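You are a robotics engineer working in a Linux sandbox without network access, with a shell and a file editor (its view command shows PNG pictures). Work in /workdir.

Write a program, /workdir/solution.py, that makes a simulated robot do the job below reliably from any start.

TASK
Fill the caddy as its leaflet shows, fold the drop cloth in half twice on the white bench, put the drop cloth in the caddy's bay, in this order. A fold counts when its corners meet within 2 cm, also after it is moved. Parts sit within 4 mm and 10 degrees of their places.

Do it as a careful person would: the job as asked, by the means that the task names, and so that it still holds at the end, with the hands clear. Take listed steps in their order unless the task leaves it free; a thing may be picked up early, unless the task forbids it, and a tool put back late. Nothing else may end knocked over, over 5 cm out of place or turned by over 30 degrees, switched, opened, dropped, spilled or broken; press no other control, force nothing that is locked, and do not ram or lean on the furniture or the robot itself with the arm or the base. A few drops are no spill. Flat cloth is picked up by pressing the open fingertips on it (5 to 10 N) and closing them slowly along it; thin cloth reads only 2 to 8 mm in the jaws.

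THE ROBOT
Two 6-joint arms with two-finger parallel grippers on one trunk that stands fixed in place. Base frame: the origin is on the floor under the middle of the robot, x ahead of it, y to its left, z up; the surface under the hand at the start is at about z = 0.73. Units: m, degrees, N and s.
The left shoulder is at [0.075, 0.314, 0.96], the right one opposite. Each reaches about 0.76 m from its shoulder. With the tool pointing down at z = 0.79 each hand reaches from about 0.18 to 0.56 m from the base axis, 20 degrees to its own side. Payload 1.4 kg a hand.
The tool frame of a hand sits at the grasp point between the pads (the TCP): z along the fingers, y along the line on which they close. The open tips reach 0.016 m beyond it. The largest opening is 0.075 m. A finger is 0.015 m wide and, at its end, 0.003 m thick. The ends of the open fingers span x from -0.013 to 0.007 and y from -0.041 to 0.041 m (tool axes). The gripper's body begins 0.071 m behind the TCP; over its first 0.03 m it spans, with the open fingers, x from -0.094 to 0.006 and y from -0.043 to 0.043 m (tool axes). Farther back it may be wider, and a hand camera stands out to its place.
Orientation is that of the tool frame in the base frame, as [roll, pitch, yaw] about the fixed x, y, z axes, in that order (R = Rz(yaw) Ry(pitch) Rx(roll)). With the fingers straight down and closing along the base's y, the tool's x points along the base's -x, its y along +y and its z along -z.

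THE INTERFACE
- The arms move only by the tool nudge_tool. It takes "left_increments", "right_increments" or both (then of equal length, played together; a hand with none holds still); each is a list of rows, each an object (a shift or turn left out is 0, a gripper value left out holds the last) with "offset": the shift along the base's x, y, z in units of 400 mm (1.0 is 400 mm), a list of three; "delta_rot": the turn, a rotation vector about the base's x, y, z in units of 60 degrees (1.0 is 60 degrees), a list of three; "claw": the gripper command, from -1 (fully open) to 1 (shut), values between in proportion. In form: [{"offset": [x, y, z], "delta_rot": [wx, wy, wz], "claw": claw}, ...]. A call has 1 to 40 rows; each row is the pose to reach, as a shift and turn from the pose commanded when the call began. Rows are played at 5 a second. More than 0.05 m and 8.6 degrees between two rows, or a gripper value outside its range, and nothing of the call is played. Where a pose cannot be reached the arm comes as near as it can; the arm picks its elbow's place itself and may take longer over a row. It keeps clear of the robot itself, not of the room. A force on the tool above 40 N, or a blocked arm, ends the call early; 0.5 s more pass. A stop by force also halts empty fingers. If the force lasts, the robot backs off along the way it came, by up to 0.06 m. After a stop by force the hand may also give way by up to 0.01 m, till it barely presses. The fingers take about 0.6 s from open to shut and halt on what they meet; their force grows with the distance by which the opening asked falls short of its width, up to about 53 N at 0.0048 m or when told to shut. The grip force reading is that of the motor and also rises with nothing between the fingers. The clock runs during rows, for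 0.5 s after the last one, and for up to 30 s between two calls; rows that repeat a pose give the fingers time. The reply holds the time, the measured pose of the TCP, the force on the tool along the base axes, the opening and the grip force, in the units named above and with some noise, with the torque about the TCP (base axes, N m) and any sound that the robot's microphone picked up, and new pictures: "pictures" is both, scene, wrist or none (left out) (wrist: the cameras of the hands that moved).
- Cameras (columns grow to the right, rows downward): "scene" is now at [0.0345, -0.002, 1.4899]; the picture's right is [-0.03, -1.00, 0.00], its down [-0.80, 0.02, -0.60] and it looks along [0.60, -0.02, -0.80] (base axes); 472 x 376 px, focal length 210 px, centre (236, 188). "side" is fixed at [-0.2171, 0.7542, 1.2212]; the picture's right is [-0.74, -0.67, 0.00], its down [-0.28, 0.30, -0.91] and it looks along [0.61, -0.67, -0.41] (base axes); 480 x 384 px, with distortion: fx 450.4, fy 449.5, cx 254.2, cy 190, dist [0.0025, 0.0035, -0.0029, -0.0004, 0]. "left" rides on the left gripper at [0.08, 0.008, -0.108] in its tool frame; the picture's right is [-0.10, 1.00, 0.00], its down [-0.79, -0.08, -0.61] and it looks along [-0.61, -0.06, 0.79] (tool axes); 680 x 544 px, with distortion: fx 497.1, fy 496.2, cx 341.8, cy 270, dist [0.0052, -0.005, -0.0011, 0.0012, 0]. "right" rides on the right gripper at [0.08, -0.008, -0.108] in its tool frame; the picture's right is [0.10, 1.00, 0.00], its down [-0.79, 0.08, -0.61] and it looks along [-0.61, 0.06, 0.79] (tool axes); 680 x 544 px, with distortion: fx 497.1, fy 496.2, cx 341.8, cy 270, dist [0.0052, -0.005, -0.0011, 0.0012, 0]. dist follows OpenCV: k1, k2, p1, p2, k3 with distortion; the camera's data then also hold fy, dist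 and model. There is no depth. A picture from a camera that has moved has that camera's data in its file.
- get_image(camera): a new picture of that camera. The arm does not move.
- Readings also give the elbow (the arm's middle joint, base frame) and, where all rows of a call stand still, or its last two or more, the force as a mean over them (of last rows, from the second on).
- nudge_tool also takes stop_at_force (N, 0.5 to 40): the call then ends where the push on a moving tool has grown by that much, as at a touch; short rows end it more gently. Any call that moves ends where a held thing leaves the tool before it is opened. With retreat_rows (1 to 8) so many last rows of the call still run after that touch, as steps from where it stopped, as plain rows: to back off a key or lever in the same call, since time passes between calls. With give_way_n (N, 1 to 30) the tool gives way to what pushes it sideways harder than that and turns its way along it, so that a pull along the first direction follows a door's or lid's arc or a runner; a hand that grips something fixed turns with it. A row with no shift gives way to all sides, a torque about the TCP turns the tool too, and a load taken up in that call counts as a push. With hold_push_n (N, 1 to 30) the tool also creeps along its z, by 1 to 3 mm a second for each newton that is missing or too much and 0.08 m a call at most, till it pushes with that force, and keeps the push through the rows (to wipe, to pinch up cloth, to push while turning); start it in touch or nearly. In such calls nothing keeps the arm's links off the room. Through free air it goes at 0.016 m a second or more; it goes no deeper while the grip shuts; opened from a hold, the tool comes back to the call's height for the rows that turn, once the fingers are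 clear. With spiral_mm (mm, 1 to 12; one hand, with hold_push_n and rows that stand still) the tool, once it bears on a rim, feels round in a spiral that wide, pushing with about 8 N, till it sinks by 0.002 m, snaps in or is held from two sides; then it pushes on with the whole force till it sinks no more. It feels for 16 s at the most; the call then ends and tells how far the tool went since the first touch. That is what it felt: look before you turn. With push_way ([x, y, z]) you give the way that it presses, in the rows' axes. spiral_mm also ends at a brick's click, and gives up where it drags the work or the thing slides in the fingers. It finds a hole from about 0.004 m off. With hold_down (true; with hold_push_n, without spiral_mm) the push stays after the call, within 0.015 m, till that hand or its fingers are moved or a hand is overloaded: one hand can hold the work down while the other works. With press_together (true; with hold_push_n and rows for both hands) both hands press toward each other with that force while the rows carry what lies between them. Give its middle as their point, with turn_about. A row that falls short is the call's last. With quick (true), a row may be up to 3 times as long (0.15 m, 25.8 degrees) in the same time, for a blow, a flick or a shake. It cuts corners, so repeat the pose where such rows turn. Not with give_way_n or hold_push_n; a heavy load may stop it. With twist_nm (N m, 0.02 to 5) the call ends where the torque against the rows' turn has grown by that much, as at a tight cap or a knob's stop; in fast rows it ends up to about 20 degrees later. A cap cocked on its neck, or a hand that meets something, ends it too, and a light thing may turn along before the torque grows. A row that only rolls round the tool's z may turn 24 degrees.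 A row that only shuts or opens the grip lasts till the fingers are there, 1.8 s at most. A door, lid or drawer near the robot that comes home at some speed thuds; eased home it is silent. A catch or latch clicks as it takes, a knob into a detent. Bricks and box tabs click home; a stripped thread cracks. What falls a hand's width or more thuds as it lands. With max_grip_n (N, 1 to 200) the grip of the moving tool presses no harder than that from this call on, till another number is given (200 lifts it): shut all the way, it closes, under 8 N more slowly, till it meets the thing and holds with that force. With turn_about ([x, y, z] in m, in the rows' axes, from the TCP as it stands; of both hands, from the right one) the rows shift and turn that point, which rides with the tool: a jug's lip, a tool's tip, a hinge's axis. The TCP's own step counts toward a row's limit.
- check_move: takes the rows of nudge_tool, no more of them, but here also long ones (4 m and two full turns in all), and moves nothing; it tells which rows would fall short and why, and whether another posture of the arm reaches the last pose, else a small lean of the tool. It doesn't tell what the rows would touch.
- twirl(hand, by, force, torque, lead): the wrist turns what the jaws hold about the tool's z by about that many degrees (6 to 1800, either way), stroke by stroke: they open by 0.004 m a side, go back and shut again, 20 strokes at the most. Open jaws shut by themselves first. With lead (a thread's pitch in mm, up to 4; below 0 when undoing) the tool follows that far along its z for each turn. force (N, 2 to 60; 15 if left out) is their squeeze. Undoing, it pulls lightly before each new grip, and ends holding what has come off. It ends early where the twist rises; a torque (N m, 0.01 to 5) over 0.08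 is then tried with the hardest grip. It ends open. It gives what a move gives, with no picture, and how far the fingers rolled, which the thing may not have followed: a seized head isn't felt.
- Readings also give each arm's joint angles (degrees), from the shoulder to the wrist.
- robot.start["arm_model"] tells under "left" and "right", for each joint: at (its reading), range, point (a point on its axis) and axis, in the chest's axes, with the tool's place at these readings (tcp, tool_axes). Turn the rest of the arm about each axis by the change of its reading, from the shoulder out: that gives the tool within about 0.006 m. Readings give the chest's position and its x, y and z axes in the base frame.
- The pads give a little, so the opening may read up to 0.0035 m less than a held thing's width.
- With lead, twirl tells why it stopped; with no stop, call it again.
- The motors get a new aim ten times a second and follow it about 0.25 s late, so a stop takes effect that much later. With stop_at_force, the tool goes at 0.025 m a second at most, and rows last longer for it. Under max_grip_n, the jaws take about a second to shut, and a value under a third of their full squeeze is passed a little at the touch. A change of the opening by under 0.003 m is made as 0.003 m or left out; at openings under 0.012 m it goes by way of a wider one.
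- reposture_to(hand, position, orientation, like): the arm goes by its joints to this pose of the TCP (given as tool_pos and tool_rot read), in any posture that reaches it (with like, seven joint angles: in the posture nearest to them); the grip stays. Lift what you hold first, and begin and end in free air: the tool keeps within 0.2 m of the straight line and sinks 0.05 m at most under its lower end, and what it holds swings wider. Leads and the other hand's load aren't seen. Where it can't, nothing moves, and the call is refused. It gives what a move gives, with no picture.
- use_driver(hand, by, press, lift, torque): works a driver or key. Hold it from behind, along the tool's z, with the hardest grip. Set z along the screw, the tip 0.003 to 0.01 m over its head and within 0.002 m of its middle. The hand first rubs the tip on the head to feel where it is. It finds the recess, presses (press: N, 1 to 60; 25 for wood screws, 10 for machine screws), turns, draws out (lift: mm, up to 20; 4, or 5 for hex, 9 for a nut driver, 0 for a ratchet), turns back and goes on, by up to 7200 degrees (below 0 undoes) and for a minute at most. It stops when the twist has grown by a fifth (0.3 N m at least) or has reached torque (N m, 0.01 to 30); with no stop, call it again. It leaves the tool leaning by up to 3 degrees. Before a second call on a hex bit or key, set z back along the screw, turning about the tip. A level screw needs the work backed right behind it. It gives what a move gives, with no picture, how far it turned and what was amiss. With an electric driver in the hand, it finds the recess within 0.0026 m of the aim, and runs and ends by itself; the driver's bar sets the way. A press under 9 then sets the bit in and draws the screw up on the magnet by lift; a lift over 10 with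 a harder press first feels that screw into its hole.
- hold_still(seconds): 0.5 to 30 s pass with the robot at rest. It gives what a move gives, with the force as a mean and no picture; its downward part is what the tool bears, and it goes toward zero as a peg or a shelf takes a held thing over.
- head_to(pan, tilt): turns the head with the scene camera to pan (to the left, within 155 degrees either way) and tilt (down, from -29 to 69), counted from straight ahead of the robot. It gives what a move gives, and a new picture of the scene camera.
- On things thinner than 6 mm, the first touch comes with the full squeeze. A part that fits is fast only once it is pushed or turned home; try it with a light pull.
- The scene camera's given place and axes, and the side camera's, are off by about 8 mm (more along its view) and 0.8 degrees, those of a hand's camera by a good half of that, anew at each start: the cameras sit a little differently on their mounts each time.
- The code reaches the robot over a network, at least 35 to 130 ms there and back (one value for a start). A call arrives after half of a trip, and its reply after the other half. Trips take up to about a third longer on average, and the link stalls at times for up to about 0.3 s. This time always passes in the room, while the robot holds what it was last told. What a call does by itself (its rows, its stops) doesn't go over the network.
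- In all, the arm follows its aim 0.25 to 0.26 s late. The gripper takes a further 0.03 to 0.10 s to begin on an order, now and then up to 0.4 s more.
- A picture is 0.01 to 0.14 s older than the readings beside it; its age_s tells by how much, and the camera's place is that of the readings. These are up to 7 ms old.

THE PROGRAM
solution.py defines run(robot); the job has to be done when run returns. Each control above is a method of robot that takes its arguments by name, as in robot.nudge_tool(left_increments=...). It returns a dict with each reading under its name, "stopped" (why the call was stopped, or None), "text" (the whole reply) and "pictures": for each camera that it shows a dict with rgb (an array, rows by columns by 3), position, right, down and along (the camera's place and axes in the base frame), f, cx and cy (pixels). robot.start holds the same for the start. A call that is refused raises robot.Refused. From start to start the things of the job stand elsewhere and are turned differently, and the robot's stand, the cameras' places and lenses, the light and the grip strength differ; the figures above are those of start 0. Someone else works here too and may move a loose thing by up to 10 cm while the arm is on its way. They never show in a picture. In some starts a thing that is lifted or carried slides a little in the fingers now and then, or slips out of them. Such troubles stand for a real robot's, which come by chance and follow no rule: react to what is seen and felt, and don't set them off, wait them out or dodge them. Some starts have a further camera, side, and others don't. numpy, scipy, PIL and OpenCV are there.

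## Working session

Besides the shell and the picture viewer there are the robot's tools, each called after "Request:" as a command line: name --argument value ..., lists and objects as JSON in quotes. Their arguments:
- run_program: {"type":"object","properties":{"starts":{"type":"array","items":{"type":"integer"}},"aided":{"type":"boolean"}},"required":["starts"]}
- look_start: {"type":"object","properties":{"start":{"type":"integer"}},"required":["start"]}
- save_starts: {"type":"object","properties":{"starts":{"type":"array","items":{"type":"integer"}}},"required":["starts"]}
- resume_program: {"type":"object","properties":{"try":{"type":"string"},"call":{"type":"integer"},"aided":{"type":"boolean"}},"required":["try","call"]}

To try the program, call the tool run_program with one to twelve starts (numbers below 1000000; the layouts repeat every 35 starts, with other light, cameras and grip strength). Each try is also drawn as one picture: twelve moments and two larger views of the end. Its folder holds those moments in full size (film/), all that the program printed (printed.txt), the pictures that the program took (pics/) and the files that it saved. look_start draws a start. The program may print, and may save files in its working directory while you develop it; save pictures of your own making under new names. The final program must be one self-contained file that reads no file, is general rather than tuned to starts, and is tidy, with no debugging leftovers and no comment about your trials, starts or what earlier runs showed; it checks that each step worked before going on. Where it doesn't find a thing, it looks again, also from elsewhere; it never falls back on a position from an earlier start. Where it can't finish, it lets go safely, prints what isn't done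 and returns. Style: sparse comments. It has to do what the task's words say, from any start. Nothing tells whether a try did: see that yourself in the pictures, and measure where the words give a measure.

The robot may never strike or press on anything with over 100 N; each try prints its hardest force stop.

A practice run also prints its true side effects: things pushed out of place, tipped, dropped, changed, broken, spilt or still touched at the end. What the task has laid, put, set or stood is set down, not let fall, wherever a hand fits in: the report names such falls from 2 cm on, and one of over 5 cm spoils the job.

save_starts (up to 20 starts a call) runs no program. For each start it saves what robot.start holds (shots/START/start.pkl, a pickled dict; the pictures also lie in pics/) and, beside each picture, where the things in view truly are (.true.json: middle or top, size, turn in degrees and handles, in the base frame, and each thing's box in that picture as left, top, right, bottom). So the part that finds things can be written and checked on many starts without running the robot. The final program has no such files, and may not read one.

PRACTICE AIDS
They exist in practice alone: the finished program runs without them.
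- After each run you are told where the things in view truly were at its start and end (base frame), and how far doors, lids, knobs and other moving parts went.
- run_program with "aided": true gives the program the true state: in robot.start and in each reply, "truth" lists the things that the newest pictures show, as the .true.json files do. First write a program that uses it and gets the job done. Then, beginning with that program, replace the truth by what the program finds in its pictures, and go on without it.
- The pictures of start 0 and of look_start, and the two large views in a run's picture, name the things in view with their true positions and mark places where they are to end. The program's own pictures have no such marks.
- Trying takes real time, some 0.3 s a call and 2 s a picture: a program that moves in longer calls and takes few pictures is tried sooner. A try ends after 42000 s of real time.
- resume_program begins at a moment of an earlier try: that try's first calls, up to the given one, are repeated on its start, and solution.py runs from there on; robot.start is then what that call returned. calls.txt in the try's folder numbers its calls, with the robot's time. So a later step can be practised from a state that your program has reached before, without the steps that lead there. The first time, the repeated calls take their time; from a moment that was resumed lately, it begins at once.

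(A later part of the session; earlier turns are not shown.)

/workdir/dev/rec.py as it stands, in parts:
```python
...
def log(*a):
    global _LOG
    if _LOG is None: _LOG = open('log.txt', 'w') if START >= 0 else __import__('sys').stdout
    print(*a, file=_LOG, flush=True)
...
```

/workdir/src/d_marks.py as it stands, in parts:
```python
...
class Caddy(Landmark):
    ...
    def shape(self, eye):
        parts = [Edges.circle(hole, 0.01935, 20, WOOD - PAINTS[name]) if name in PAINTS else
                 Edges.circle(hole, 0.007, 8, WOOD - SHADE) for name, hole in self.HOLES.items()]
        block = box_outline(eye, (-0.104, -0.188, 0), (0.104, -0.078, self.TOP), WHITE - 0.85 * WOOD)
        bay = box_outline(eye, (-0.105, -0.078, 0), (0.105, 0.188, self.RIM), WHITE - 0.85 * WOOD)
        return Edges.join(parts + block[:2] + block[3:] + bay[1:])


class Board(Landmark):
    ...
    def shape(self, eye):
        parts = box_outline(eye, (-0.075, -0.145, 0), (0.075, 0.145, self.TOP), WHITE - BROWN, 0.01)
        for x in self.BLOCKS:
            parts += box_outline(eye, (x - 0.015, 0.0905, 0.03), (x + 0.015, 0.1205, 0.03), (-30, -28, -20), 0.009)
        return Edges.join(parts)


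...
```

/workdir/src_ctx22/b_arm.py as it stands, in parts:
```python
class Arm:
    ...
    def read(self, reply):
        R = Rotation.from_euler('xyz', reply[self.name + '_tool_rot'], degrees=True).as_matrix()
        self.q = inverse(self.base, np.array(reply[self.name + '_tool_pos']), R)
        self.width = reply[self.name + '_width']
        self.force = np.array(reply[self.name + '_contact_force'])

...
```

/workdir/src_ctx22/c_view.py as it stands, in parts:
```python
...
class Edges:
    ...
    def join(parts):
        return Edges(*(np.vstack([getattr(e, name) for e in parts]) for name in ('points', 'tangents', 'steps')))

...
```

Request:
run_program --starts '[1,2,3,5,7,8,10,12,13,15,16,19]' --aided true

```text
start 1: the program ran to its end; ended at 361 s after 200 calls; force stops 0; side effects: drop cloth is still touched; picture: runs/034_start1/film.png
truly, at the start (base frame, m): paint caddy middle [0.388, -0.405, 0.748], turned -81.0 degrees; red paint pot middle [0.282, 0.275, 0.764], turned -7.0 degrees; yellow paint pot middle [0.55, 0.272, 0.745], turned 87.0 degrees; green paint pot middle [0.23, 0.196, 0.764], turned 110.0 degrees; blue paint pot middle [0.359, 0.35, 0.752], turned -53.0 degrees; black paint pot middle [0.302, 0.342, 0.752], turned 129.0 degrees; stencil brush middle [0.475, 0.298, 0.791], turned -90.0 degrees; stencil brush middle [0.475, 0.246, 0.791], turned -90.0 degrees; stencil brush middle [0.475, 0.194, 0.791], turned -90.0 degrees; drop cloth middle [0.395, -0.02, 0.731], its own corners [[0.195, 0.127, 0.731], [0.197, -0.168, 0.731], [0.593, -0.166, 0.731], [0.593, 0.125, 0.731]], 99% lying open; white bench top [0.495, -0.27, 0.73], turned -90.0 degrees; caddy's bay top [0.442, -0.397, 0.736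], turned -81.0 degrees; brown project board middle [0.37, 0.245, 0.745], turned -90.0 degrees; paint caddy leaflet middle [0.714, -0.039, 0.863], turned -90.0 degrees
truly, at the end (base frame, m): paint caddy middle [0.388, -0.405, 0.748], turned -81.0 degrees; red paint pot middle [0.282, 0.275, 0.764], turned -7.0 degrees; yellow paint pot middle [0.55, 0.272, 0.745], turned 87.0 degrees; green paint pot middle [0.23, 0.196, 0.764], turned 110.0 degrees; blue paint pot middle [0.359, 0.35, 0.752], turned -53.0 degrees; black paint pot middle [0.302, 0.342, 0.752], turned 129.0 degrees; stencil brush middle [0.475, 0.298, 0.791], turned -90.0 degrees; stencil brush middle [0.475, 0.246, 0.791], turned -90.0 degrees; stencil brush middle [0.475, 0.194, 0.791], turned -90.0 degrees; drop cloth middle [0.471, -0.003, 0.741], its own corners [[0.36, -0.018, 0.731], [0.345, -0.044, 0.731], [0.411, -0.104, 0.734], [0.468, 0.035, 0.731]], 29% lying open; white bench top [0.495, -0.27, 0.73], turned -90.0 degrees; caddy's bay top [0.442, -0.397, 0.736], turned -81.0 degrees; brown project board middle [0.37, 0.245, 0.745], turned -90.0 degrees; paint caddy leaflet middle [0.714, -0.039, 0.863], turned -90.0 degrees; tile collage leaflet middle [0.564, 0.03, 0.508], turned -90.0 degrees
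ERR

start 2: the program ran to its end; ended at 484 s after 235 calls; force stops 0; side effects: drop cloth is still touched; picture: runs/034_start2/film.png
truly, at the start (base frame, m): paint caddy middle [0.532, -0.352, 0.748], turned -73.0 degrees; red paint pot middle [0.638, 0.333, 0.745], turned 95.0 degrees; yellow paint pot middle [0.51, 0.31, 0.764], turned 71.0 degrees; green paint pot middle [0.354, 0.388, 0.745], turned 7.0 degrees; blue paint pot middle [0.295, 0.261, 0.752], turned -104.0 degrees; white paint pot middle [0.542, 0.205, 0.752], turned -159.0 degrees; black paint pot middle [0.552, 0.422, 0.752], turned 22.0 degrees; stencil brush middle [0.557, 0.351, 0.791], turned -84.0 degrees; stencil brush middle [0.563, 0.3, 0.791], turned -84.0 degrees; stencil brush middle [0.568, 0.248, 0.791], turned -84.0 degrees; drop cloth middle [0.445, 0.03, 0.731], its own corners [[0.245, 0.177, 0.731], [0.247, -0.118, 0.731], [0.643, -0.116, 0.731], [0.643, 0.175, 0.731]], 99% lying open; white bench top [0.545, -0.22, 0.73], turned -90.0 degrees; caddy's bay top [0.585, -0.336, 0.736], turned -73.0 degrees; brown project board middle [0.459, 0.288, 0.745], turned -84.0 degrees
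truly, at the end (base frame, m): paint caddy middle [0.532, -0.352, 0.748], turned -73.0 degrees; red paint pot middle [0.638, 0.333, 0.745], turned 95.0 degrees; yellow paint pot middle [0.51, 0.31, 0.764], turned 71.0 degrees; green paint pot middle [0.354, 0.388, 0.745], turned 7.0 degrees; blue paint pot middle [0.295, 0.261, 0.752], turned -104.0 degrees; white paint pot middle [0.542, 0.205, 0.752], turned -159.0 degrees; black paint pot middle [0.552, 0.422, 0.752], turned 22.0 degrees; stencil brush middle [0.557, 0.351, 0.791], turned -84.0 degrees; stencil brush middle [0.563, 0.3, 0.791], turned -84.0 degrees; stencil brush middle [0.568, 0.248, 0.791], turned -84.0 degrees; drop cloth middle [0.463, 0.024, 0.735], its own corners [[0.36, -0.013, 0.731], [0.354, -0.024, 0.735], [0.353, -0.029, 0.733], [0.361, -0.03, 0.731]], 25% lying open; white bench top [0.545, -0.22, 0.73], turned -90.0 degrees; caddy's bay top [0.585, -0.336, 0.736], turned -73.0 degrees; brown project board middle [0.459, 0.288, 0.745], turned -84.0 degrees; paint caddy leaflet middle [0.76, 0.082, 0.863], turned -90.0 degrees; tile collage leaflet middle [0.614, 0.08, 0.508], turned -90.0 degrees

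start 3: the program ran to its end; ended at 493 s after 216 calls; force stops 0; side effects: drop cloth is still touched; picture: runs/034_start3/film.png
truly, at the start (base frame, m): paint caddy middle [0.483, -0.323, 0.748], turned 82.0 degrees; red paint pot middle [0.518, 0.361, 0.752], turned 51.0 degrees; yellow paint pot middle [0.646, 0.196, 0.752], turned -145.0 degrees; green paint pot middle [0.62, 0.272, 0.752], turned 55.0 degrees; blue paint pot middle [0.488, 0.179, 0.764], turned -91.0 degrees; white paint pot middle [0.393, 0.356, 0.745], turned 176.0 degrees; black paint pot middle [0.305, 0.362, 0.752], turned -56.0 degrees; stencil brush middle [0.543, 0.273, 0.791], turned -94.0 degrees; stencil brush middle [0.539, 0.221, 0.791], turned -94.0 degrees; stencil brush middle [0.535, 0.169, 0.791], turned -94.0 degrees; drop cloth middle [0.495, -0.02, 0.731], its own corners [[0.295, 0.127, 0.731], [0.297, -0.168, 0.731], [0.693, -0.166, 0.731], [0.693, 0.125, 0.731]], 99% lying open; white bench top [0.595, -0.27, 0.73], turned -90.0 degrees; caddy's bay top [0.428, -0.316, 0.736], turned 82.0 degrees; brown project board middle [0.434, 0.229, 0.745], turned -94.0 degrees
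truly, at the end (base frame, m): paint caddy middle [0.483, -0.323, 0.748], turned 82.0 degrees; red paint pot middle [0.518, 0.361, 0.752], turned 51.0 degrees; yellow paint pot middle [0.646, 0.196, 0.752], turned -145.0 degrees; green paint pot middle [0.62, 0.272, 0.752], turned 55.0 degrees; blue paint pot middle [0.496, 0.171, 0.764], turned -63.0 degrees; white paint pot middle [0.393, 0.356, 0.745], turned 176.0 degrees; black paint pot middle [0.305, 0.362, 0.752], turned -56.0 degrees; stencil brush middle [0.543, 0.273, 0.791], turned -94.0 degrees; stencil brush middle [0.539, 0.221, 0.791], turned -94.0 degrees; stencil brush middle [0.535, 0.169, 0.791], turned -94.0 degrees; drop cloth middle [0.46, 0.043, 0.735], its own corners [[0.354, 0.001, 0.731], [0.354, -0.005, 0.737], [0.358, -0.018, 0.736], [0.359, -0.017, 0.732]], 25% lying open; white bench top [0.595, -0.27, 0.73], turned -90.0 degrees; caddy's bay top [0.428, -0.316, 0.736], turned 82.0 degrees; brown project board middle [0.434, 0.229, 0.745], turned -94.0 degrees; paint caddy leaflet middle [0.819, 0.039, 0.863], turned -90.0 degrees; tile collage leaflet middle [0.664, 0.03, 0.508], turned -90.0 degrees

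start 5: the program ran to its end; ended at 424 s after 197 calls; force stops 0; side effects: drop cloth is still touched; picture: runs/034_start5/film.png
truly, at the start (base frame, m): paint caddy middle [0.509, -0.343, 0.748], turned 167.0 degrees; red paint pot middle [0.387, 0.524, 0.752], turned 116.0 degrees; yellow paint pot middle [0.31, 0.499, 0.752], turned -164.0 degrees; green paint pot middle [0.612, 0.471, 0.745], turned -72.0 degrees; blue paint pot middle [0.448, 0.435, 0.764], turned 38.0 degrees; white paint pot middle [0.331, 0.28, 0.753], turned -127.0 degrees; black paint pot middle [0.325, 0.405, 0.764], turned 84.0 degrees; stencil brush middle [0.535, 0.432, 0.791], turned -87.0 degrees; stencil brush middle [0.538, 0.38, 0.791], turned -87.0 degrees; stencil brush middle [0.541, 0.328, 0.791], turned -87.0 degrees; drop cloth middle [0.445, 0.13, 0.731], its own corners [[0.245, 0.277, 0.731], [0.247, -0.018, 0.731], [0.643, -0.016, 0.731], [0.643, 0.275, 0.731]], 99% lying open; white bench top [0.545, -0.12, 0.73], turned -90.0 degrees; brown project board middle [0.433, 0.375, 0.745], turned -87.0 degrees
truly, at the end (base frame, m): paint caddy middle [0.509, -0.343, 0.748], turned 167.0 degrees; red paint pot middle [0.387, 0.524, 0.752], turned 116.0 degrees; yellow paint pot middle [0.31, 0.499, 0.752], turned -164.0 degrees; green paint pot middle [0.612, 0.471, 0.745], turned -72.0 degrees; blue paint pot middle [0.448, 0.435, 0.764], turned 38.0 degrees; white paint pot middle [0.385, -0.128, 0.745], turned -37.0 degrees; black paint pot middle [0.325, 0.405, 0.764], turned 84.0 degrees; stencil brush middle [0.535, 0.432, 0.791], turned -87.0 degrees; stencil brush middle [0.538, 0.38, 0.791], turned -87.0 degrees; stencil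 brush middle [0.541, 0.328, 0.791], turned -87.0 degrees; drop cloth middle [0.462, 0.026, 0.734], its own corners [[0.358, -0.015, 0.731], [0.357, -0.03, 0.735], [0.36, -0.033, 0.734], [0.362, -0.034, 0.731]], 24% lying open; white bench top [0.545, -0.12, 0.73], turned -90.0 degrees; caddy's bay top [0.497, -0.396, 0.736], turned 167.0 degrees; paint caddy leaflet middle [0.765, 0.169, 0.863], turned -90.0 degrees; brown project board middle [0.433, 0.375, 0.745], turned -87.0 degrees; tile collage leaflet middle [0.614, 0.18, 0.508], turned -90.0 degrees

start 7: the program ran to its end; ended at 326 s after 179 calls; force stops 0; side effects: drop cloth is still touched; picture: runs/034_start7/film.png
truly, at the start (base frame, m): paint caddy middle [0.419, -0.316, 0.748], turned -94.0 degrees; red paint pot middle [0.333, 0.286, 0.764], turned 71.0 degrees; yellow paint pot middle [0.566, 0.276, 0.752], turned 147.0 degrees; green paint pot middle [0.38, 0.372, 0.752], turned 52.0 degrees; blue paint pot middle [0.483, 0.399, 0.752], turned -45.0 degrees; white paint pot middle [0.235, 0.415, 0.752], turned -143.0 degrees; black paint pot middle [0.268, 0.224, 0.764], turned -127.0 degrees; stencil brush middle [0.469, 0.334, 0.791], turned -85.0 degrees; stencil brush middle [0.474, 0.283, 0.791], turned -85.0 degrees; stencil brush middle [0.479, 0.231, 0.791], turned -85.0 degrees; drop cloth middle [0.431, 0.046, 0.732], its own corners [[0.24, 0.199, 0.75], [0.226, -0.092, 0.731], [0.623, -0.109, 0.731], [0.635, 0.181, 0.731]], 100% lying open; white bench top [0.545, -0.22, 0.73], turned -90.0 degrees; caddy's bay top [0.474, -0.319, 0.736], turned -94.0 degrees; brown project board middle [0.369, 0.273, 0.745], turned -85.0 degrees
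truly, at the end (base frame, m): paint caddy middle [0.419, -0.316, 0.748], turned -94.0 degrees; red paint pot middle [0.333, 0.286, 0.764], turned 71.0 degrees; yellow paint pot middle [0.566, 0.276, 0.752], turned 147.0 degrees; green paint pot middle [0.38, 0.372, 0.752], turned 52.0 degrees; blue paint pot middle [0.483, 0.399, 0.752], turned -45.0 degrees; white paint pot middle [0.235, 0.415, 0.752], turned -143.0 degrees; black paint pot middle [0.268, 0.224, 0.764], turned -127.0 degrees; stencil brush middle [0.469, 0.334, 0.791], turned -85.0 degrees; stencil brush middle [0.474, 0.283, 0.791], turned -85.0 degrees; stencil brush middle [0.479, 0.231, 0.791], turned -85.0 degrees; drop cloth middle [0.488, 0.015, 0.74], its own corners [[0.37, 0.016, 0.731], [0.355, -0.012, 0.731], [0.435, -0.109, 0.733], [0.496, 0.031, 0.731]], 32% lying open; caddy's bay top [0.474, -0.319, 0.736], turned -94.0 degrees; brown project board middle [0.369, 0.273, 0.745], turned -85.0 degrees; paint caddy leaflet middle [0.763, 0.074, 0.863], turned -93.0 degrees; tile collage leaflet middle [0.614, 0.08, 0.508], turned -90.0 degrees
ERR

start 8: the program ran to its end; ended at 307 s after 150 calls; force stops 0; side effects: drop cloth is still touched; picture: runs/034_start8/film.png
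truly, at the start (base frame, m): paint caddy middle [0.437, -0.273, 0.748], turned -94.0 degrees; red paint pot middle [0.31, 0.425, 0.752], turned -180.0 degrees; yellow paint pot middle [0.407, 0.43, 0.752], turned 80.0 degrees; green paint pot middle [0.593, 0.278, 0.745], turned -83.0 degrees; blue paint pot middle [0.293, 0.256, 0.764], turned 173.0 degrees; white paint pot middle [0.55, 0.4, 0.752], turned -136.0 degrees; black paint pot middle [0.21, 0.289, 0.752], turned -1.0 degrees; stencil brush middle [0.515, 0.341, 0.791], turned -84.0 degrees; stencil brush middle [0.521, 0.29, 0.791], turned -84.0 degrees; stencil brush middle [0.526, 0.238, 0.791], turned -84.0 degrees; drop cloth middle [0.445, 0.049, 0.731], its own corners [[0.236, 0.182, 0.731], [0.257, -0.112, 0.731], [0.653, -0.083, 0.731], [0.632, 0.206, 0.731]], 100% lying open; caddy's bay top [0.492, -0.277, 0.736], turned -94.0 degrees; brown project board middle [0.416, 0.279, 0.745], turned -84.0 degrees
truly, at the end (base frame, m): paint caddy middle [0.437, -0.273, 0.748], turned -94.0 degrees; red paint pot middle [0.31, 0.425, 0.752], turned -180.0 degrees; yellow paint pot middle [0.407, 0.43, 0.752], turned 80.0 degrees; green paint pot middle [0.593, 0.278, 0.745], turned -83.0 degrees; blue paint pot middle [0.293, 0.256, 0.764], turned 173.0 degrees; white paint pot middle [0.55, 0.4, 0.752], turned -136.0 degrees; black paint pot middle [0.21, 0.289, 0.752], turned -1.0 degrees; stencil brush middle [0.515, 0.341, 0.791], turned -84.0 degrees; stencil brush middle [0.521, 0.29, 0.791], turned -84.0 degrees; stencil brush middle [0.526, 0.238, 0.791], turned -84.0 degrees; drop cloth middle [0.481, 0.004, 0.737], its own corners [[0.362, -0.037, 0.731], [0.352, -0.037, 0.734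], [0.45, -0.119, 0.733], [0.496, 0.022, 0.731]], 32% lying open; caddy's bay top [0.492, -0.277, 0.736], turned -94.0 degrees; brown project board middle [0.416, 0.279, 0.745], turned -84.0 degrees; paint caddy leaflet middle [0.773, 0.022, 0.863], turned -89.0 degrees
ERR

start 10: the program ran to its end; ended at 112 s after 80 calls; force stops 0; side effects: drop cloth is still touched; picture: runs/034_start10/film.png
truly, at the start (base frame, m): paint caddy middle [0.422, -0.251, 0.748], turned -87.0 degrees; red paint pot middle [0.428, 0.433, 0.752], turned -69.0 degrees; yellow paint pot middle [0.332, 0.404, 0.752], turned 116.0 degrees; green paint pot middle [0.455, 0.204, 0.764], turned -52.0 degrees; blue paint pot middle [0.587, 0.3, 0.752], turned 168.0 degrees; white paint pot middle [0.597, 0.213, 0.745], turned 92.0 degrees; black paint pot middle [0.214, 0.221, 0.745], turned -87.0 degrees; stencil brush middle [0.509, 0.325, 0.791], turned -90.0 degrees; stencil brush middle [0.509, 0.273, 0.791], turned -90.0 degrees; stencil brush middle [0.51, 0.221, 0.791], turned -90.0 degrees; drop cloth middle [0.456, 0.039, 0.731], its own corners [[0.262, 0.194, 0.732], [0.252, -0.101, 0.731], [0.648, -0.114, 0.731], [0.661, 0.171, 0.734]], 100% lying open; caddy's bay top [0.477, -0.248, 0.736], turned -87.0 degrees; brown project board middle [0.404, 0.273, 0.745], turned -90.0 degrees
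truly, at the end (base frame, m): paint caddy middle [0.422, -0.251, 0.748], turned -87.0 degrees; red paint pot middle [0.428, 0.433, 0.752], turned -69.0 degrees; yellow paint pot middle [0.332, 0.404, 0.752], turned 116.0 degrees; green paint pot middle [0.455, 0.204, 0.764], turned -52.0 degrees; blue paint pot middle [0.587, 0.3, 0.752], turned 168.0 degrees; white paint pot middle [0.597, 0.213, 0.745], turned 92.0 degrees; black paint pot middle [0.214, 0.221, 0.745], turned -87.0 degrees; stencil brush middle [0.509, 0.325, 0.791], turned -90.0 degrees; stencil brush middle [0.509, 0.273, 0.791], turned -90.0 degrees; stencil brush middle [0.51, 0.221, 0.791], turned -90.0 degrees; drop cloth middle [0.4, 0.055, 0.733], its own corners [[0.439, 0.189, 0.779], [0.228, 0.026, 0.733], [0.227, 0.023, 0.732], [0.449, 0.189, 0.766]], 47% lying open; caddy's bay top [0.477, -0.248, 0.736], turned -87.0 degrees; brown project board middle [0.404, 0.273, 0.745], turned -90.0 degrees; paint caddy leaflet middle [0.761, -0.035, 0.863], turned -87.0 degrees; tile collage leaflet middle [0.614, 0.08, 0.508], turned -90.0 degrees
ERR

start 12: the program ran to its end; ended at 550 s after 270 calls; force stops 0; side effects: drop cloth is still touched; picture: runs/034_start12/film.png
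truly, at the start (base frame, m): paint caddy middle [0.463, -0.342, 0.748], turned -95.0 degrees; red paint pot middle [0.3, 0.4, 0.752], turned 131.0 degrees; yellow paint pot middle [0.246, 0.281, 0.764], turned 99.0 degrees; green paint pot middle [0.268, 0.222, 0.764], turned -112.0 degrees; blue paint pot middle [0.575, 0.367, 0.752], turned 54.0 degrees; white paint pot middle [0.485, 0.413, 0.752], turned -81.0 degrees; black paint pot middle [0.553, 0.236, 0.752], turned -104.0 degrees; stencil brush middle [0.487, 0.341, 0.791], turned -87.0 degrees; stencil brush middle [0.49, 0.289, 0.791], turned -87.0 degrees; stencil brush middle [0.493, 0.237, 0.791], turned -87.0 degrees; drop cloth middle [0.445, 0.03, 0.731], its own corners [[0.245, 0.177, 0.731], [0.247, -0.118, 0.731], [0.643, -0.116, 0.731], [0.643, 0.175, 0.731]], 99% lying open; white bench top [0.545, -0.22, 0.73], turned -90.0 degrees; caddy's bay top [0.518, -0.347, 0.736], turned -95.0 degrees; brown project board middle [0.385, 0.283, 0.745], turned -87.0 degrees
truly, at the end (base frame, m): paint caddy middle [0.463, -0.342, 0.748], turned -95.0 degrees; red paint pot middle [0.3, 0.4, 0.752], turned 131.0 degrees; yellow paint pot middle [0.246, 0.281, 0.764], turned 99.0 degrees; green paint pot middle [0.268, 0.222, 0.764], turned -112.0 degrees; blue paint pot middle [0.575, 0.367, 0.752], turned 54.0 degrees; white paint pot middle [0.485, 0.413, 0.752], turned -81.0 degrees; black paint pot middle [0.553, 0.236, 0.752], turned -104.0 degrees; stencil brush middle [0.487, 0.341, 0.791], turned -87.0 degrees; stencil brush middle [0.49, 0.289, 0.791], turned -87.0 degrees; stencil brush middle [0.493, 0.237, 0.791], turned -87.0 degrees; drop cloth middle [0.471, 0.005, 0.737],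 its own corners [[0.353, -0.023, 0.731], [0.34, -0.045, 0.731], [0.471, -0.121, 0.734], [0.477, -0.119, 0.731]], 31% lying open; caddy's bay top [0.518, -0.347, 0.736], turned -95.0 degrees; brown project board middle [0.385, 0.283, 0.745], turned -87.0 degrees; paint caddy leaflet middle [0.771, 0.034, 0.863], turned -90.0 degrees; tile collage leaflet middle [0.614, 0.08, 0.508], turned -90.0 degrees

start 13: the program ran to its end; ended at 482 s after 234 calls; force stops 0; side effects: drop cloth is still touched; picture: runs/034_start13/film.png
truly, at the start (base frame, m): paint caddy middle [0.467, -0.285, 0.748], turned -172.0 degrees; red paint pot middle [0.314, 0.478, 0.752], turned 119.0 degrees; yellow paint pot middle [0.387, 0.371, 0.764], turned -169.0 degrees; green paint pot middle [0.574, 0.453, 0.752], turned -55.0 degrees; blue paint pot middle [0.566, 0.374, 0.752], turned -176.0 degrees; white paint pot middle [0.475, 0.53, 0.752], turned -91.0 degrees; black paint pot middle [0.427, 0.317, 0.764], turned -116.0 degrees; stencil brush middle [0.486, 0.424, 0.791], turned -94.0 degrees; stencil brush middle [0.483, 0.372, 0.791], turned -94.0 degrees; stencil brush middle [0.479, 0.32, 0.791], turned -94.0 degrees; drop cloth middle [0.445, 0.13, 0.731], its own corners [[0.245, 0.277, 0.731], [0.247, -0.018, 0.731], [0.643, -0.016, 0.731], [0.643, 0.275, 0.731]], 99% lying open; white bench top [0.545, -0.12, 0.73], turned -90.0 degrees; caddy's bay top [0.474, -0.34, 0.736], turned -172.0 degrees; brown project board middle [0.378, 0.38, 0.745], turned -94.0 degrees
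truly, at the end (base frame, m): paint caddy middle [0.467, -0.285, 0.748], turned -172.0 degrees; red paint pot middle [0.314, 0.478, 0.752], turned 119.0 degrees; yellow paint pot middle [0.387, 0.371, 0.764], turned -169.0 degrees; green paint pot middle [0.574, 0.453, 0.752], turned -55.0 degrees; blue paint pot middle [0.566, 0.374, 0.752], turned -176.0 degrees; white paint pot middle [0.475, 0.53, 0.752], turned -91.0 degrees; black paint pot middle [0.427, 0.317, 0.764], turned -116.0 degrees; stencil brush middle [0.486, 0.424, 0.791], turned -94.0 degrees; stencil brush middle [0.483, 0.372, 0.791], turned -94.0 degrees; stencil brush middle [0.479, 0.32, 0.791], turned -94.0 degrees; drop cloth middle [0.457, 0.095, 0.735], its own corners [[0.362, 0.042, 0.731], [0.352, 0.038, 0.737], [0.358, 0.026, 0.735], [0.38, 0.039, 0.731]], 25% lying open; caddy's bay top [0.474, -0.34, 0.736], turned -172.0 degrees; brown project board middle [0.378, 0.38, 0.745], turned -94.0 degrees; paint caddy leaflet middle [0.769, 0.144, 0.863], turned -89.0 degrees

start 15: the program ran to its end; ended at 476 s after 234 calls; force stops 0; side effects: drop cloth is still touched; picture: runs/034_start15/film.png
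truly, at the start (base frame, m): paint caddy middle [0.398, -0.405, 0.748], turned 14.0 degrees; red paint pot middle [0.582, 0.341, 0.745], turned 93.0 degrees; yellow paint pot middle [0.458, 0.252, 0.764], turned 102.0 degrees; green paint pot middle [0.354, 0.42, 0.752], turned -46.0 degrees; blue paint pot middle [0.591, 0.286, 0.752], turned 74.0 degrees; white paint pot middle [0.467, 0.431, 0.752], turned -70.0 degrees; black paint pot middle [0.412, 0.223, 0.764], turned -72.0 degrees; stencil brush middle [0.497, 0.347, 0.791], turned -85.0 degrees; stencil brush middle [0.502, 0.295, 0.791], turned -85.0 degrees; stencil brush middle [0.506, 0.243, 0.791], turned -85.0 degrees; drop cloth middle [0.445, 0.03, 0.731], its own corners [[0.245, 0.177, 0.731], [0.247, -0.118, 0.731], [0.643, -0.116, 0.731], [0.643, 0.175, 0.731]], 99% lying open; white bench top [0.545, -0.22, 0.73], turned -90.0 degrees; caddy's bay top [0.385, -0.351, 0.736], turned 14.0 degrees; brown project board middle [0.397, 0.286, 0.745], turned -85.0 degrees
truly, at the end (base frame, m): paint caddy middle [0.398, -0.405, 0.748], turned 14.0 degrees; red paint pot middle [0.582, 0.341, 0.745], turned 93.0 degrees; yellow paint pot middle [0.458, 0.252, 0.764], turned 102.0 degrees; green paint pot middle [0.354, 0.42, 0.752], turned -46.0 degrees; blue paint pot middle [0.591, 0.286, 0.752], turned 74.0 degrees; white paint pot middle [0.467, 0.431, 0.752], turned -70.0 degrees; black paint pot middle [0.412, 0.223, 0.764], turned -72.0 degrees; stencil brush middle [0.497, 0.347, 0.791], turned -85.0 degrees; stencil brush middle [0.502, 0.295, 0.791], turned -85.0 degrees; stencil brush middle [0.506, 0.243, 0.791], turned -85.0 degrees; drop cloth middle [0.446, 0.04, 0.734],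 its own corners [[0.341, 0.0, 0.731], [0.34, -0.007, 0.737], [0.342, -0.016, 0.736], [0.342, -0.014, 0.732]], 24% lying open; white bench top [0.545, -0.22, 0.73], turned -90.0 degrees; caddy's bay top [0.385, -0.351, 0.736], turned 14.0 degrees; brown project board middle [0.397, 0.286, 0.745], turned -85.0 degrees; paint caddy leaflet middle [0.76, 0.026, 0.863], turned -87.0 degrees; tile collage leaflet middle [0.614, 0.08, 0.508], turned -90.0 degrees

start 16: the program ran to its end; ended at 485 s after 226 calls; force stops 0; side effects: drop cloth is still touched; picture: runs/034_start16/film.png
truly, at the start (base frame, m): paint caddy middle [0.483, -0.393, 0.748], turned 79.0 degrees; red paint pot middle [0.581, 0.352, 0.752], turned 19.0 degrees; yellow paint pot middle [0.272, 0.334, 0.752], turned 32.0 degrees; green paint pot middle [0.412, 0.368, 0.752], turned 144.0 degrees; blue paint pot middle [0.596, 0.193, 0.752], turned -18.0 degrees; white paint pot middle [0.401, 0.254, 0.764], turned 37.0 degrees; black paint pot middle [0.237, 0.202, 0.764], turned -17.0 degrees; stencil brush middle [0.474, 0.279, 0.791], turned -95.0 degrees; stencil brush middle [0.47, 0.227, 0.791], turned -95.0 degrees; stencil brush middle [0.466, 0.176, 0.791], turned -95.0 degrees; drop cloth middle [0.445, -0.02, 0.731], its own corners [[0.245, 0.127, 0.731], [0.247, -0.168, 0.731], [0.643, -0.166, 0.731], [0.643, 0.125, 0.731]], 99% lying open; white bench top [0.545, -0.27, 0.73], turned -90.0 degrees; caddy's bay top [0.429, -0.383, 0.736], turned 79.0 degrees; brown project board middle [0.365, 0.236, 0.745], turned -95.0 degrees
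truly, at the end (base frame, m): paint caddy middle [0.483, -0.393, 0.748], turned 79.0 degrees; red paint pot middle [0.581, 0.352, 0.752], turned 19.0 degrees; yellow paint pot middle [0.272, 0.334, 0.752], turned 32.0 degrees; green paint pot middle [0.412, 0.368, 0.752], turned 144.0 degrees; blue paint pot middle [0.596, 0.193, 0.752], turned -18.0 degrees; white paint pot middle [0.401, 0.254, 0.764], turned 37.0 degrees; black paint pot middle [0.237, 0.202, 0.764], turned -17.0 degrees; stencil brush middle [0.474, 0.279, 0.791], turned -95.0 degrees; stencil brush middle [0.47, 0.227, 0.791], turned -95.0 degrees; stencil brush middle [0.466, 0.176, 0.791], turned -95.0 degrees; drop cloth middle [0.44, 0.009, 0.736], its own corners [[0.345, -0.044, 0.731], [0.339, -0.05, 0.736], [0.34, -0.059, 0.735], [0.349, -0.06, 0.731]], 25% lying open; caddy's bay top [0.429, -0.383, 0.736], turned 79.0 degrees; brown project board middle [0.365, 0.236, 0.745], turned -95.0 degrees; paint caddy leaflet middle [0.765, 0.046, 0.863], turned -85.0 degrees; tile collage leaflet middle [0.614, 0.03, 0.508], turned -90.0 degrees

start 19: the program ran to its end; ended at 333 s after 167 calls; force stops 0; side effects: drop cloth is still touched; picture: runs/034_start19/film.png
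truly, at the start (base frame, m): paint caddy middle [0.52, -0.419, 0.748], turned 162.0 degrees; red paint pot middle [0.223, 0.27, 0.752], turned 121.0 degrees; yellow paint pot middle [0.344, 0.401, 0.752], turned 54.0 degrees; green paint pot middle [0.578, 0.287, 0.752], turned -173.0 degrees; blue paint pot middle [0.567, 0.359, 0.752], turned 11.0 degrees; white paint pot middle [0.211, 0.216, 0.752], turned 163.0 degrees; black paint pot middle [0.228, 0.353, 0.745], turned -90.0 degrees; stencil brush middle [0.5, 0.352, 0.791], turned -90.0 degrees; stencil brush middle [0.5, 0.3, 0.791], turned -90.0 degrees; stencil brush middle [0.5, 0.248, 0.791], turned -90.0 degrees; drop cloth middle [0.46, 0.03, 0.731], its own corners [[0.257, 0.173, 0.731], [0.265, -0.122, 0.731], [0.661, -0.112, 0.731], [0.655, 0.178, 0.731]], 100% lying open; white bench top [0.545, -0.22, 0.73], turned -90.0 degrees; caddy's bay top [0.503, -0.471, 0.736], turned 162.0 degrees; brown project board middle [0.395, 0.3, 0.745], turned -90.0 degrees
truly, at the end (base frame, m): paint caddy middle [0.52, -0.419, 0.748], turned 162.0 degrees; red paint pot middle [0.223, 0.27, 0.752], turned 121.0 degrees; yellow paint pot middle [0.344, 0.401, 0.752], turned 54.0 degrees; green paint pot middle [0.578, 0.287, 0.752], turned -173.0 degrees; blue paint pot middle [0.567, 0.359, 0.752], turned 11.0 degrees; white paint pot middle [0.211, 0.216, 0.752], turned 163.0 degrees; black paint pot middle [0.228, 0.353, 0.745], turned -90.0 degrees; stencil brush middle [0.5, 0.352, 0.791], turned -90.0 degrees; stencil brush middle [0.5, 0.3, 0.791], turned -90.0 degrees; stencil brush middle [0.5, 0.248, 0.791], turned -90.0 degrees; drop cloth middle [0.475, 0.008, 0.741], its own corners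 [[0.373, 0.035, 0.731], [0.362, -0.025, 0.731], [0.433, -0.072, 0.731], [0.495, 0.016, 0.731]], 26% lying open; caddy's bay top [0.503, -0.471, 0.736], turned 162.0 degrees; brown project board middle [0.395, 0.3, 0.745], turned -90.0 degrees; paint caddy leaflet middle [0.77, 0.071, 0.863], turned -92.0 degrees; tile collage leaflet middle [0.614, 0.08, 0.508], turned -90.0 degrees
ERR
```

```bash
cd /workdir; for s in 1 2 3 5 7 8 10 12 13 15 16 19; do echo == $s; grep -E ">>|Error|Trouble:|Blocked:" runs/034_start$s/log.txt | sed -n '/located Half/,$p' | grep -v "set r\|carried 12" | sed 's/^ *>> //; s/ read.*F / F/; s/Half \[.*share//' | cut -c1-130 | awk '/set l/{l=$0;n++;next} /pinched/{print n"x "l} {print}'; done
cat > dev/an.py <<'E'
import sys,json,glob,numpy as np
np.set_printoptions(precision=1,suppress=True,linewidth=200)
def load(run):
    D=[]
    for f in sorted(glob.glob(f'/workdir/runs/{run}_start*/log.txt')):
        s=int(f.split('start')[1].split('/')[0])
        D+=[dict(json.loads(l.split('SCAN')[1]),s=s) for l in open(f) if 'SCAN' in l]
    return D
def reg(D,X,names,ys):
    S=sorted({d['s'] for d in D});F=np.array([[d['s']==s for s in S] for d in D],float);X=np.array(X,float);sd=X.std(0);A=np.c_[(X-X.mean(0))/sd,F]
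    print('n',len(D),' '*7+' '.join('%7s'%n for n in names));print('mean        '+' '.join('%7.1f'%v for v in X.mean(0)));print('sd          '+' '.join('%7.1f'%v for v in sd))
    for name,y in ys.items():
        y=np.array(y,float);b=np.linalg.lstsq(A,y,rcond=None)[0];r=y-A@b;s2=r@r/(len(y)-A.shape[1]);se=np.sqrt(s2*np.diag(np.linalg.pinv(A.T@A)))
        print('%-11s '%name+' '.join('%6.1f%s'%(v,'*' if abs(v)>2.2*e else ' ') for v,e in zip(b[:len(names)],se)),'| mean %.1f sd %.1f res %.1f'%(y.mean(),y.std(),np.sqrt(s2)))
E
cat > /tmp/an.py <<'E'
exec(open('/workdir/dev/an.py').read())
D=load('034')
for s in sorted({d['s'] for d in D}):
    print(s,'e',np.array([d['e'] for d in D if d['s']==s and 'one' in d['tag']]),'xo',np.array([d['xo'] for d in D if d['s']==s and 'one' in d['tag']]).round())
    print('   spread',np.array([d['spread'] for d in D if d['s']==s and 'two' in d['tag']]).round())
names=['pull','tilt','yawL','leanL','rollL','yawR','leanR','rollR','skew','depth','speed']
X=lambda D:[d['state']+[d['V']['skew'],d['V']['depth'],np.log(d['V']['speed'])] for d in D]
O=[d for d in D if d['tag']=='one' and d['s']!=10 and abs(d['e'])<10 and abs(d['xo'])<25]
reg(O,X(O),names,dict(e=[d['e'] for d in O],xo=[d['xo'] for d in O],splay=[np.mean(np.array(d['hang'])[[2,3],1]-np.array(d['hang'])[[1,0],1]) for d in O]))
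T=[d for d in D if d['tag']=='two' and d['spread']<60];L=np.array([d['laid'] for d in T]);H=np.array([d['hang'] for d in T])
reg(T,X(T),names,dict(spread=[d['spread'] for d in T],y03=L[:,0,1]-L[:,3,1],y32=L[:,3,1]-L[:,2,1],y12=L[:,1,1]-L[:,2,1],y02=L[:,0,1]-L[:,2,1],x03=L[:,0,0]-L[:,3,0],x12=L[:,1,0]-L[:,2,0],x32=L[:,3,0]-L[:,2,0],h03=H[:,0,1]-H[:,3,1],h32=H[:,3,1]-H[:,2,1],h21=H[:,2,1]-H[:,1,1],z03=H[:,0,2]-H[:,3,2],z12=H[:,1,2]-H[:,2,2]))
E
python /tmp/an.py
```

```text
== 1
126 t262 located  0.88 [[3.2,0.4],[4.1,-1.5],[8.1,-6.1],[5.0,-3.7]] 
7x 188 t338 set l seen [1.8,1.6,2.8] F12 w 40.6
191 t344 pinched w [2.2,2.2] moved [[2,-20],[2,14],[7,4],[12,-2]]
194 t350 carried 3 w [2.2,2.2] 161 [[-19,27,8],[-26,18,9],[-42,-71,-7],[87,25,-8]] z 2
<run_path>.Trouble: no catch
== 2
112 t247 located  0.87 [[3.4,3.7],[4.3,0.3],[8.7,-0.4],[16.4,2.8]] 
3x 151 t298 set l seen [-1.4,-1.3,3.6] F11 w 40.9
154 t308 pinched w [5.9,2.2] moved [[5,-17],[4,13],[2,14],[2,-16]]
157 t313 carried 3 w [5.9,2.0] 28 [[10,7,0],[-14,-7,2],[-3,-3,-2],[7,4,-1]] z 14
== 3
112 t266 located  0.85 [[10.2,-1.9],[6.0,-0.4],[12.0,-2.3],[17.1,-0.7]] 
1x 132 t296 set l seen [1.9,-1.0,3.1] F11 w 40.8
135 t306 pinched w [6.0,4.9] moved [[-6,-15],[3,20],[3,18],[-6,-15]]
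138 t310 carried 3 w [6.0,4.9] 24 [[11,9,1],[-10,-4,4],[-6,-6,-2],[5,0,-2]] z 13
== 5
84 t188 located  0.92 [[3.3,1.4],[5.0,-2.2],[8.5,-1.1],[11.1,1.5]] 
2x 113 t229 set l seen [-0.8,-0.3,2.9] F12 w 40.9
116 t238 pinched w [6.6,5.6] moved [[1,-18],[1,14],[-1,13],[0,-16]]
119 t244 carried 3 w [6.3,3.3] 19 [[7,9,0],[-6,-3,3],[-6,-5,-1],[5,-2,-2]] z 14
== 7
131 t259 located  0.87 [[-0.2,4.2],[0.3,0.4],[2.7,-2.9],[4.4,0.3]] 
4x 167 t306 set l seen [-1.0,-1.4,2.2] F10 w 40.6
170 t311 pinched w [2.2,1.9] moved [[2,-18],[3,19],[8,6],[6,-7]]
173 t316 carried 3 w [2.2,1.9] 168 [[-18,49,8],[-46,30,12],[-36,-88,-9],[100,9,-10]] z 2
<run_path>.Trouble: no catch
== 8
118 t253 located  0.86 [[2.9,1.2],[5.4,-2.6],[9.4,-7.2],[3.3,-3.1]] 
2x 138 t285 set l seen [-0.8,-0.9,2.8] F12 w 40.0
141 t291 pinched w [2.3,2.3] moved [[2,-18],[6,17],[5,15],[2,-16]]
144 t296 carried 3 w [2.3,2.3] 163 [[-23,43,5],[-44,31,10],[-30,-87,-6],[98,14,-8]] z 1
<run_path>.Trouble: no catch
== 10
== 12
124 t260 located  0.89 [[2.7,2.2],[4.2,-2.0],[3.2,1.5],[9.7,2.8]] 
2x 184 t332 set l seen [-1.3,-0.4,2.4] F11 w 40.0
189 t349 pinched w [4.0,3.4] moved [[-1,-19],[0,20],[2,14],[-1,-17]]
192 t355 carried 3 w [4.0,3.4] 33 [[15,11,-2],[-12,-6,6],[-7,-5,0],[5,0,-3]] z 19
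== 13
118 t255 located  0.90 [[5.6,0.1],[2.8,-2.0],[6.4,-2.4],[16.4,-1.0]] 
2x 150 t299 set l seen [-1.7,-0.5,2.9] F12 w 41.0
153 t309 pinched w [6.0,2.0] moved [[3,-18],[-4,22],[-3,21],[2,-15]]
156 t313 carried 3 w [6.0,2.0] 35 [[14,10,1],[-16,-5,4],[-9,-8,-3],[11,2,-1]] z 15
== 15
103 t230 located  0.83 [[2.9,1.1],[6.2,-2.8],[8.4,-3.2],[7.2,0.2]] 
2x 150 t291 set l seen [-3.0,0.5,3.1] F15 w 40.7
153 t301 pinched w [6.1,3.0] moved [[4,-14],[-3,20],[-4,19],[3,-14]]
156 t306 carried 3 w [6.1,3.0] 24 [[10,7,-1],[-10,-5,5],[-6,-6,-2],[6,4,-2]] z 14
== 16
108 t243 located  0.90 [[2.2,5.4],[2.9,1.5],[3.8,-0.6],[11.0,2.0]] 
3x 140 t289 set l seen [1.0,0.7,2.8] F10 w 40.0
145 t297 pinched w [3.9,2.0] moved [[11,-15],[1,23],[1,21],[7,-14]]
148 t302 carried 3 w [3.9,2.0] 47 [[16,22,1],[-10,-16,4],[-8,-18,-1],[1,12,-3]] z 15
== 19
123 t262 located  0.89 [[2.4,3.7],[3.9,-0.5],[38.2,-2.4],[38.3,0.5]] 
3x 153 t305 set l seen [1.4,-1.2,2.8] F10 w 40.0
158 t318 pinched w [2.4,3.5] moved [[6,-19],[0,19],[7,4],[15,-2]]
161 t322 carried 3 w [2.4,3.5] 121 [[-24,34,5],[-39,26,8],[-14,-47,-6],[76,-12,-6]] z 1
<run_path>.Trouble: no catch
1 e [-2.2 -2.2 -3.  -3.2 -2.  -2.2 -3.7 -5.4 -5.4 -4.  -4.7] xo [ 3.  3.  2.  4.  2.  3. 10.  3.  3.  3.  3.]
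   spread [150.]
2 e [-2.2 -2.7 -1.8 -1.1 -0.7 -1.   2.  -2.3  0.4 -0.8 -1.3] xo [ 3.  6.  8.  7. 11.  8. 10.  6. 11. 10.  9.]
   spread [14. 16. 20. 16. 22. 15. 18. 16. 18. 17. 18. 16. 18.]
3 e [-3.2 -0.4 -1.5 -4.7 -3.8 -0.2 -7.7 -4.6 -3.4 -2.2 -0.9] xo [4. 8. 4. 3. 1. 2. 6. 5. 6. 4. 6.]
   spread [12. 15. 16. 14. 15. 18. 18. 23. 21. 11. 21. 16. 20.]
5 e [-0.1  3.2 -6.6 -3.9 -5.4 -7.1 -4.9 -8.1  0.4] xo [ 3.  5.  6.  5.  4. 20.  1.  6.  6.]
   spread [11. 17. 20. 25. 23. 19. 17. 23. 18. 21. 24. 19. 19.]
7 e [ 0.9 -1.1 -2.3 -3.3 -5.6 -4.  -3.9 -6.2 -2.8 -5.2 -2.8] xo [5. 3. 5. 2. 1. 3. 4. 2. 4. 5. 4.]
   spread [153.]
8 e [-2.2 -2.2 -5.6 -3.5 -4.5 -5.5 -3.8 -5.9 -3.  -3.5 -4.4] xo [3. 3. 1. 9. 5. 7. 1. 9. 2. 1. 2.]
   spread [156.]
12 e [-2.  -3.9 -5.1  2.5 -4.9 -4.  -4.6 -5.1  2.3 -4.4  2.1] xo [5. 4. 3. 4. 8. 3. 4. 2. 2. 2. 3.]
   spread [ 11.  10.   9.  18.  15.  20.  19.  28.  32.  35. 157. 152. 157.]
13 e [-0.9  1.4 -3.5 -1.1 -2.4  2.9 -2.2 -2.7  0.7 -2.9 -0.4] xo [6. 8. 4. 4. 4. 9. 3. 2. 8. 7. 7.]
   spread [18. 18. 22. 20. 18. 19. 20. 18. 24. 21. 28. 28. 29.]
15 e [-1.8 -1.8  4.2 -0.  -4.5 -5.5 -3.7 -5.  -1.1 -2.4 -0.4] xo [ 4.  3. 11.  3.  1.  2.  2.  3.  3.  4.  4.]
   spread [14. 12. 17. 15. 16. 15. 18. 18. 15. 18. 17. 14. 17.]
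16 e [ -5.5 -13.1  -8.2  -7.3  -2.1 -15.8  -7.7  -8.7  -3.2  -6.5  -1.6] xo [ 5.  8.  4.  5.  4. 12.  5.  2.  4.  6.  5.]
   spread [17. 16. 16. 14. 12. 12. 14. 14. 14. 16. 14. 23. 16.]
19 e [-0.8  0.4 -0.8 -2.5 -4.3  0.6 -4.2 -1.5 -2.4 -1.5 -2.9] xo [ 3.  7.  6.  3.  3.  6.  1.  3. 48. 35. 35.]
   spread [139.]
n 103           pull    tilt    yawL   leanL   rollL    yawR   leanR   rollR    skew   depth   speed
mean           -0.7     1.0    10.3    -1.6     0.5     0.6    13.4    11.9     1.3    29.4    -1.4
sd              3.5    12.2     7.3     8.7    11.4     1.0     5.9    14.9    19.1    11.5     0.6
e              0.3     0.6*    0.1     0.0    -1.1*    0.2     0.5*    0.9*   -0.2     0.1     0.4  | mean -2.9 sd 2.6 res 1.7
xo             0.7*    0.2     0.3     0.0    -0.2     0.4     0.2    -0.3     0.1     0.4     0.7  | mean 4.7 sd 2.9 res 2.6
splay          0.1     0.1     0.4    -0.2    -0.6    -0.2     0.2     1.0*   -0.2     0.9*    0.0  | mean 6.9 sd 4.1 res 3.2
n 81           pull    tilt    yawL   leanL   rollL    yawR   leanR   rollR    skew   depth   speed
mean           -1.3     4.1     5.6    27.9    14.0   -30.8     3.0    -7.0    -1.4    30.2    -1.4
sd              3.0    11.3    12.0     5.2    13.5     5.5     5.4     8.5    19.0     9.1     0.5
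spread         0.6     0.1    -0.6     0.1    -0.4     1.7    -0.5    -1.1    -0.3    -0.3     0.2  | mean 18.4 sd 4.6 res 4.3
y03            0.1     1.3    -0.3     0.1    -0.5     1.1     0.1    -1.1     0.1     0.3     0.1  | mean 13.7 sd 5.4 res 5.2
y32            0.0    -0.6    -0.4     0.1     0.4     0.1    -0.9    -0.3    -0.6    -0.5     0.2  | mean 2.3 sd 3.0 res 2.6
y12            0.5    -0.5     0.6*   -0.1     0.1     1.3    -0.6    -1.2    -0.0     0.1     0.0  | mean 6.6 sd 2.9 res 2.2
y02            0.2     0.7    -0.7     0.3    -0.1     1.3    -0.8    -1.4    -0.5    -0.1     0.3  | mean 16.0 sd 4.5 res 4.5
x03           -0.4    -0.6     0.3     0.4     0.6    -0.2     1.5     0.1     0.5    -0.2    -0.3  | mean -7.1 sd 3.2 res 2.5
x12            0.2     0.3    -0.4    -0.1    -0.3    -1.5     0.1     1.1     0.2    -0.0     0.1  | mean -4.1 sd 2.3 res 2.0
x32           -0.4    -1.1*   -1.2*   -1.0     0.1    -2.1    -2.2     0.7     0.2    -0.1    -0.4  | mean 4.8 sd 5.4 res 3.0
h03            0.8     0.9     0.5     1.2    -1.6*    3.6     1.9     0.4    -0.6    -0.7     0.7  | mean 10.3 sd 5.9 res 4.5
h32           -1.5     1.2     0.1     0.2     1.7*   -1.6    -2.6    -1.2     0.2    -0.6    -0.7  | mean 11.8 sd 6.8 res 4.5
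h21           -1.7*   -0.2    -0.6     0.5     1.0     0.1     0.0    -0.5    -0.3     0.2     0.4  | mean 0.2 sd 3.9 res 3.1
z03            0.0     0.2    -0.8*   -0.5    -0.3     0.7    -0.2    -0.7    -0.1    -0.2     0.6  | mean 5.2 sd 3.2 res 2.5
z12            0.3     0.8*    0.0     1.0*    1.3*   -0.4    -0.8    -0.9    -0.1    -0.0     0.3  | mean 9.0 sd 2.7 res 1.7
```

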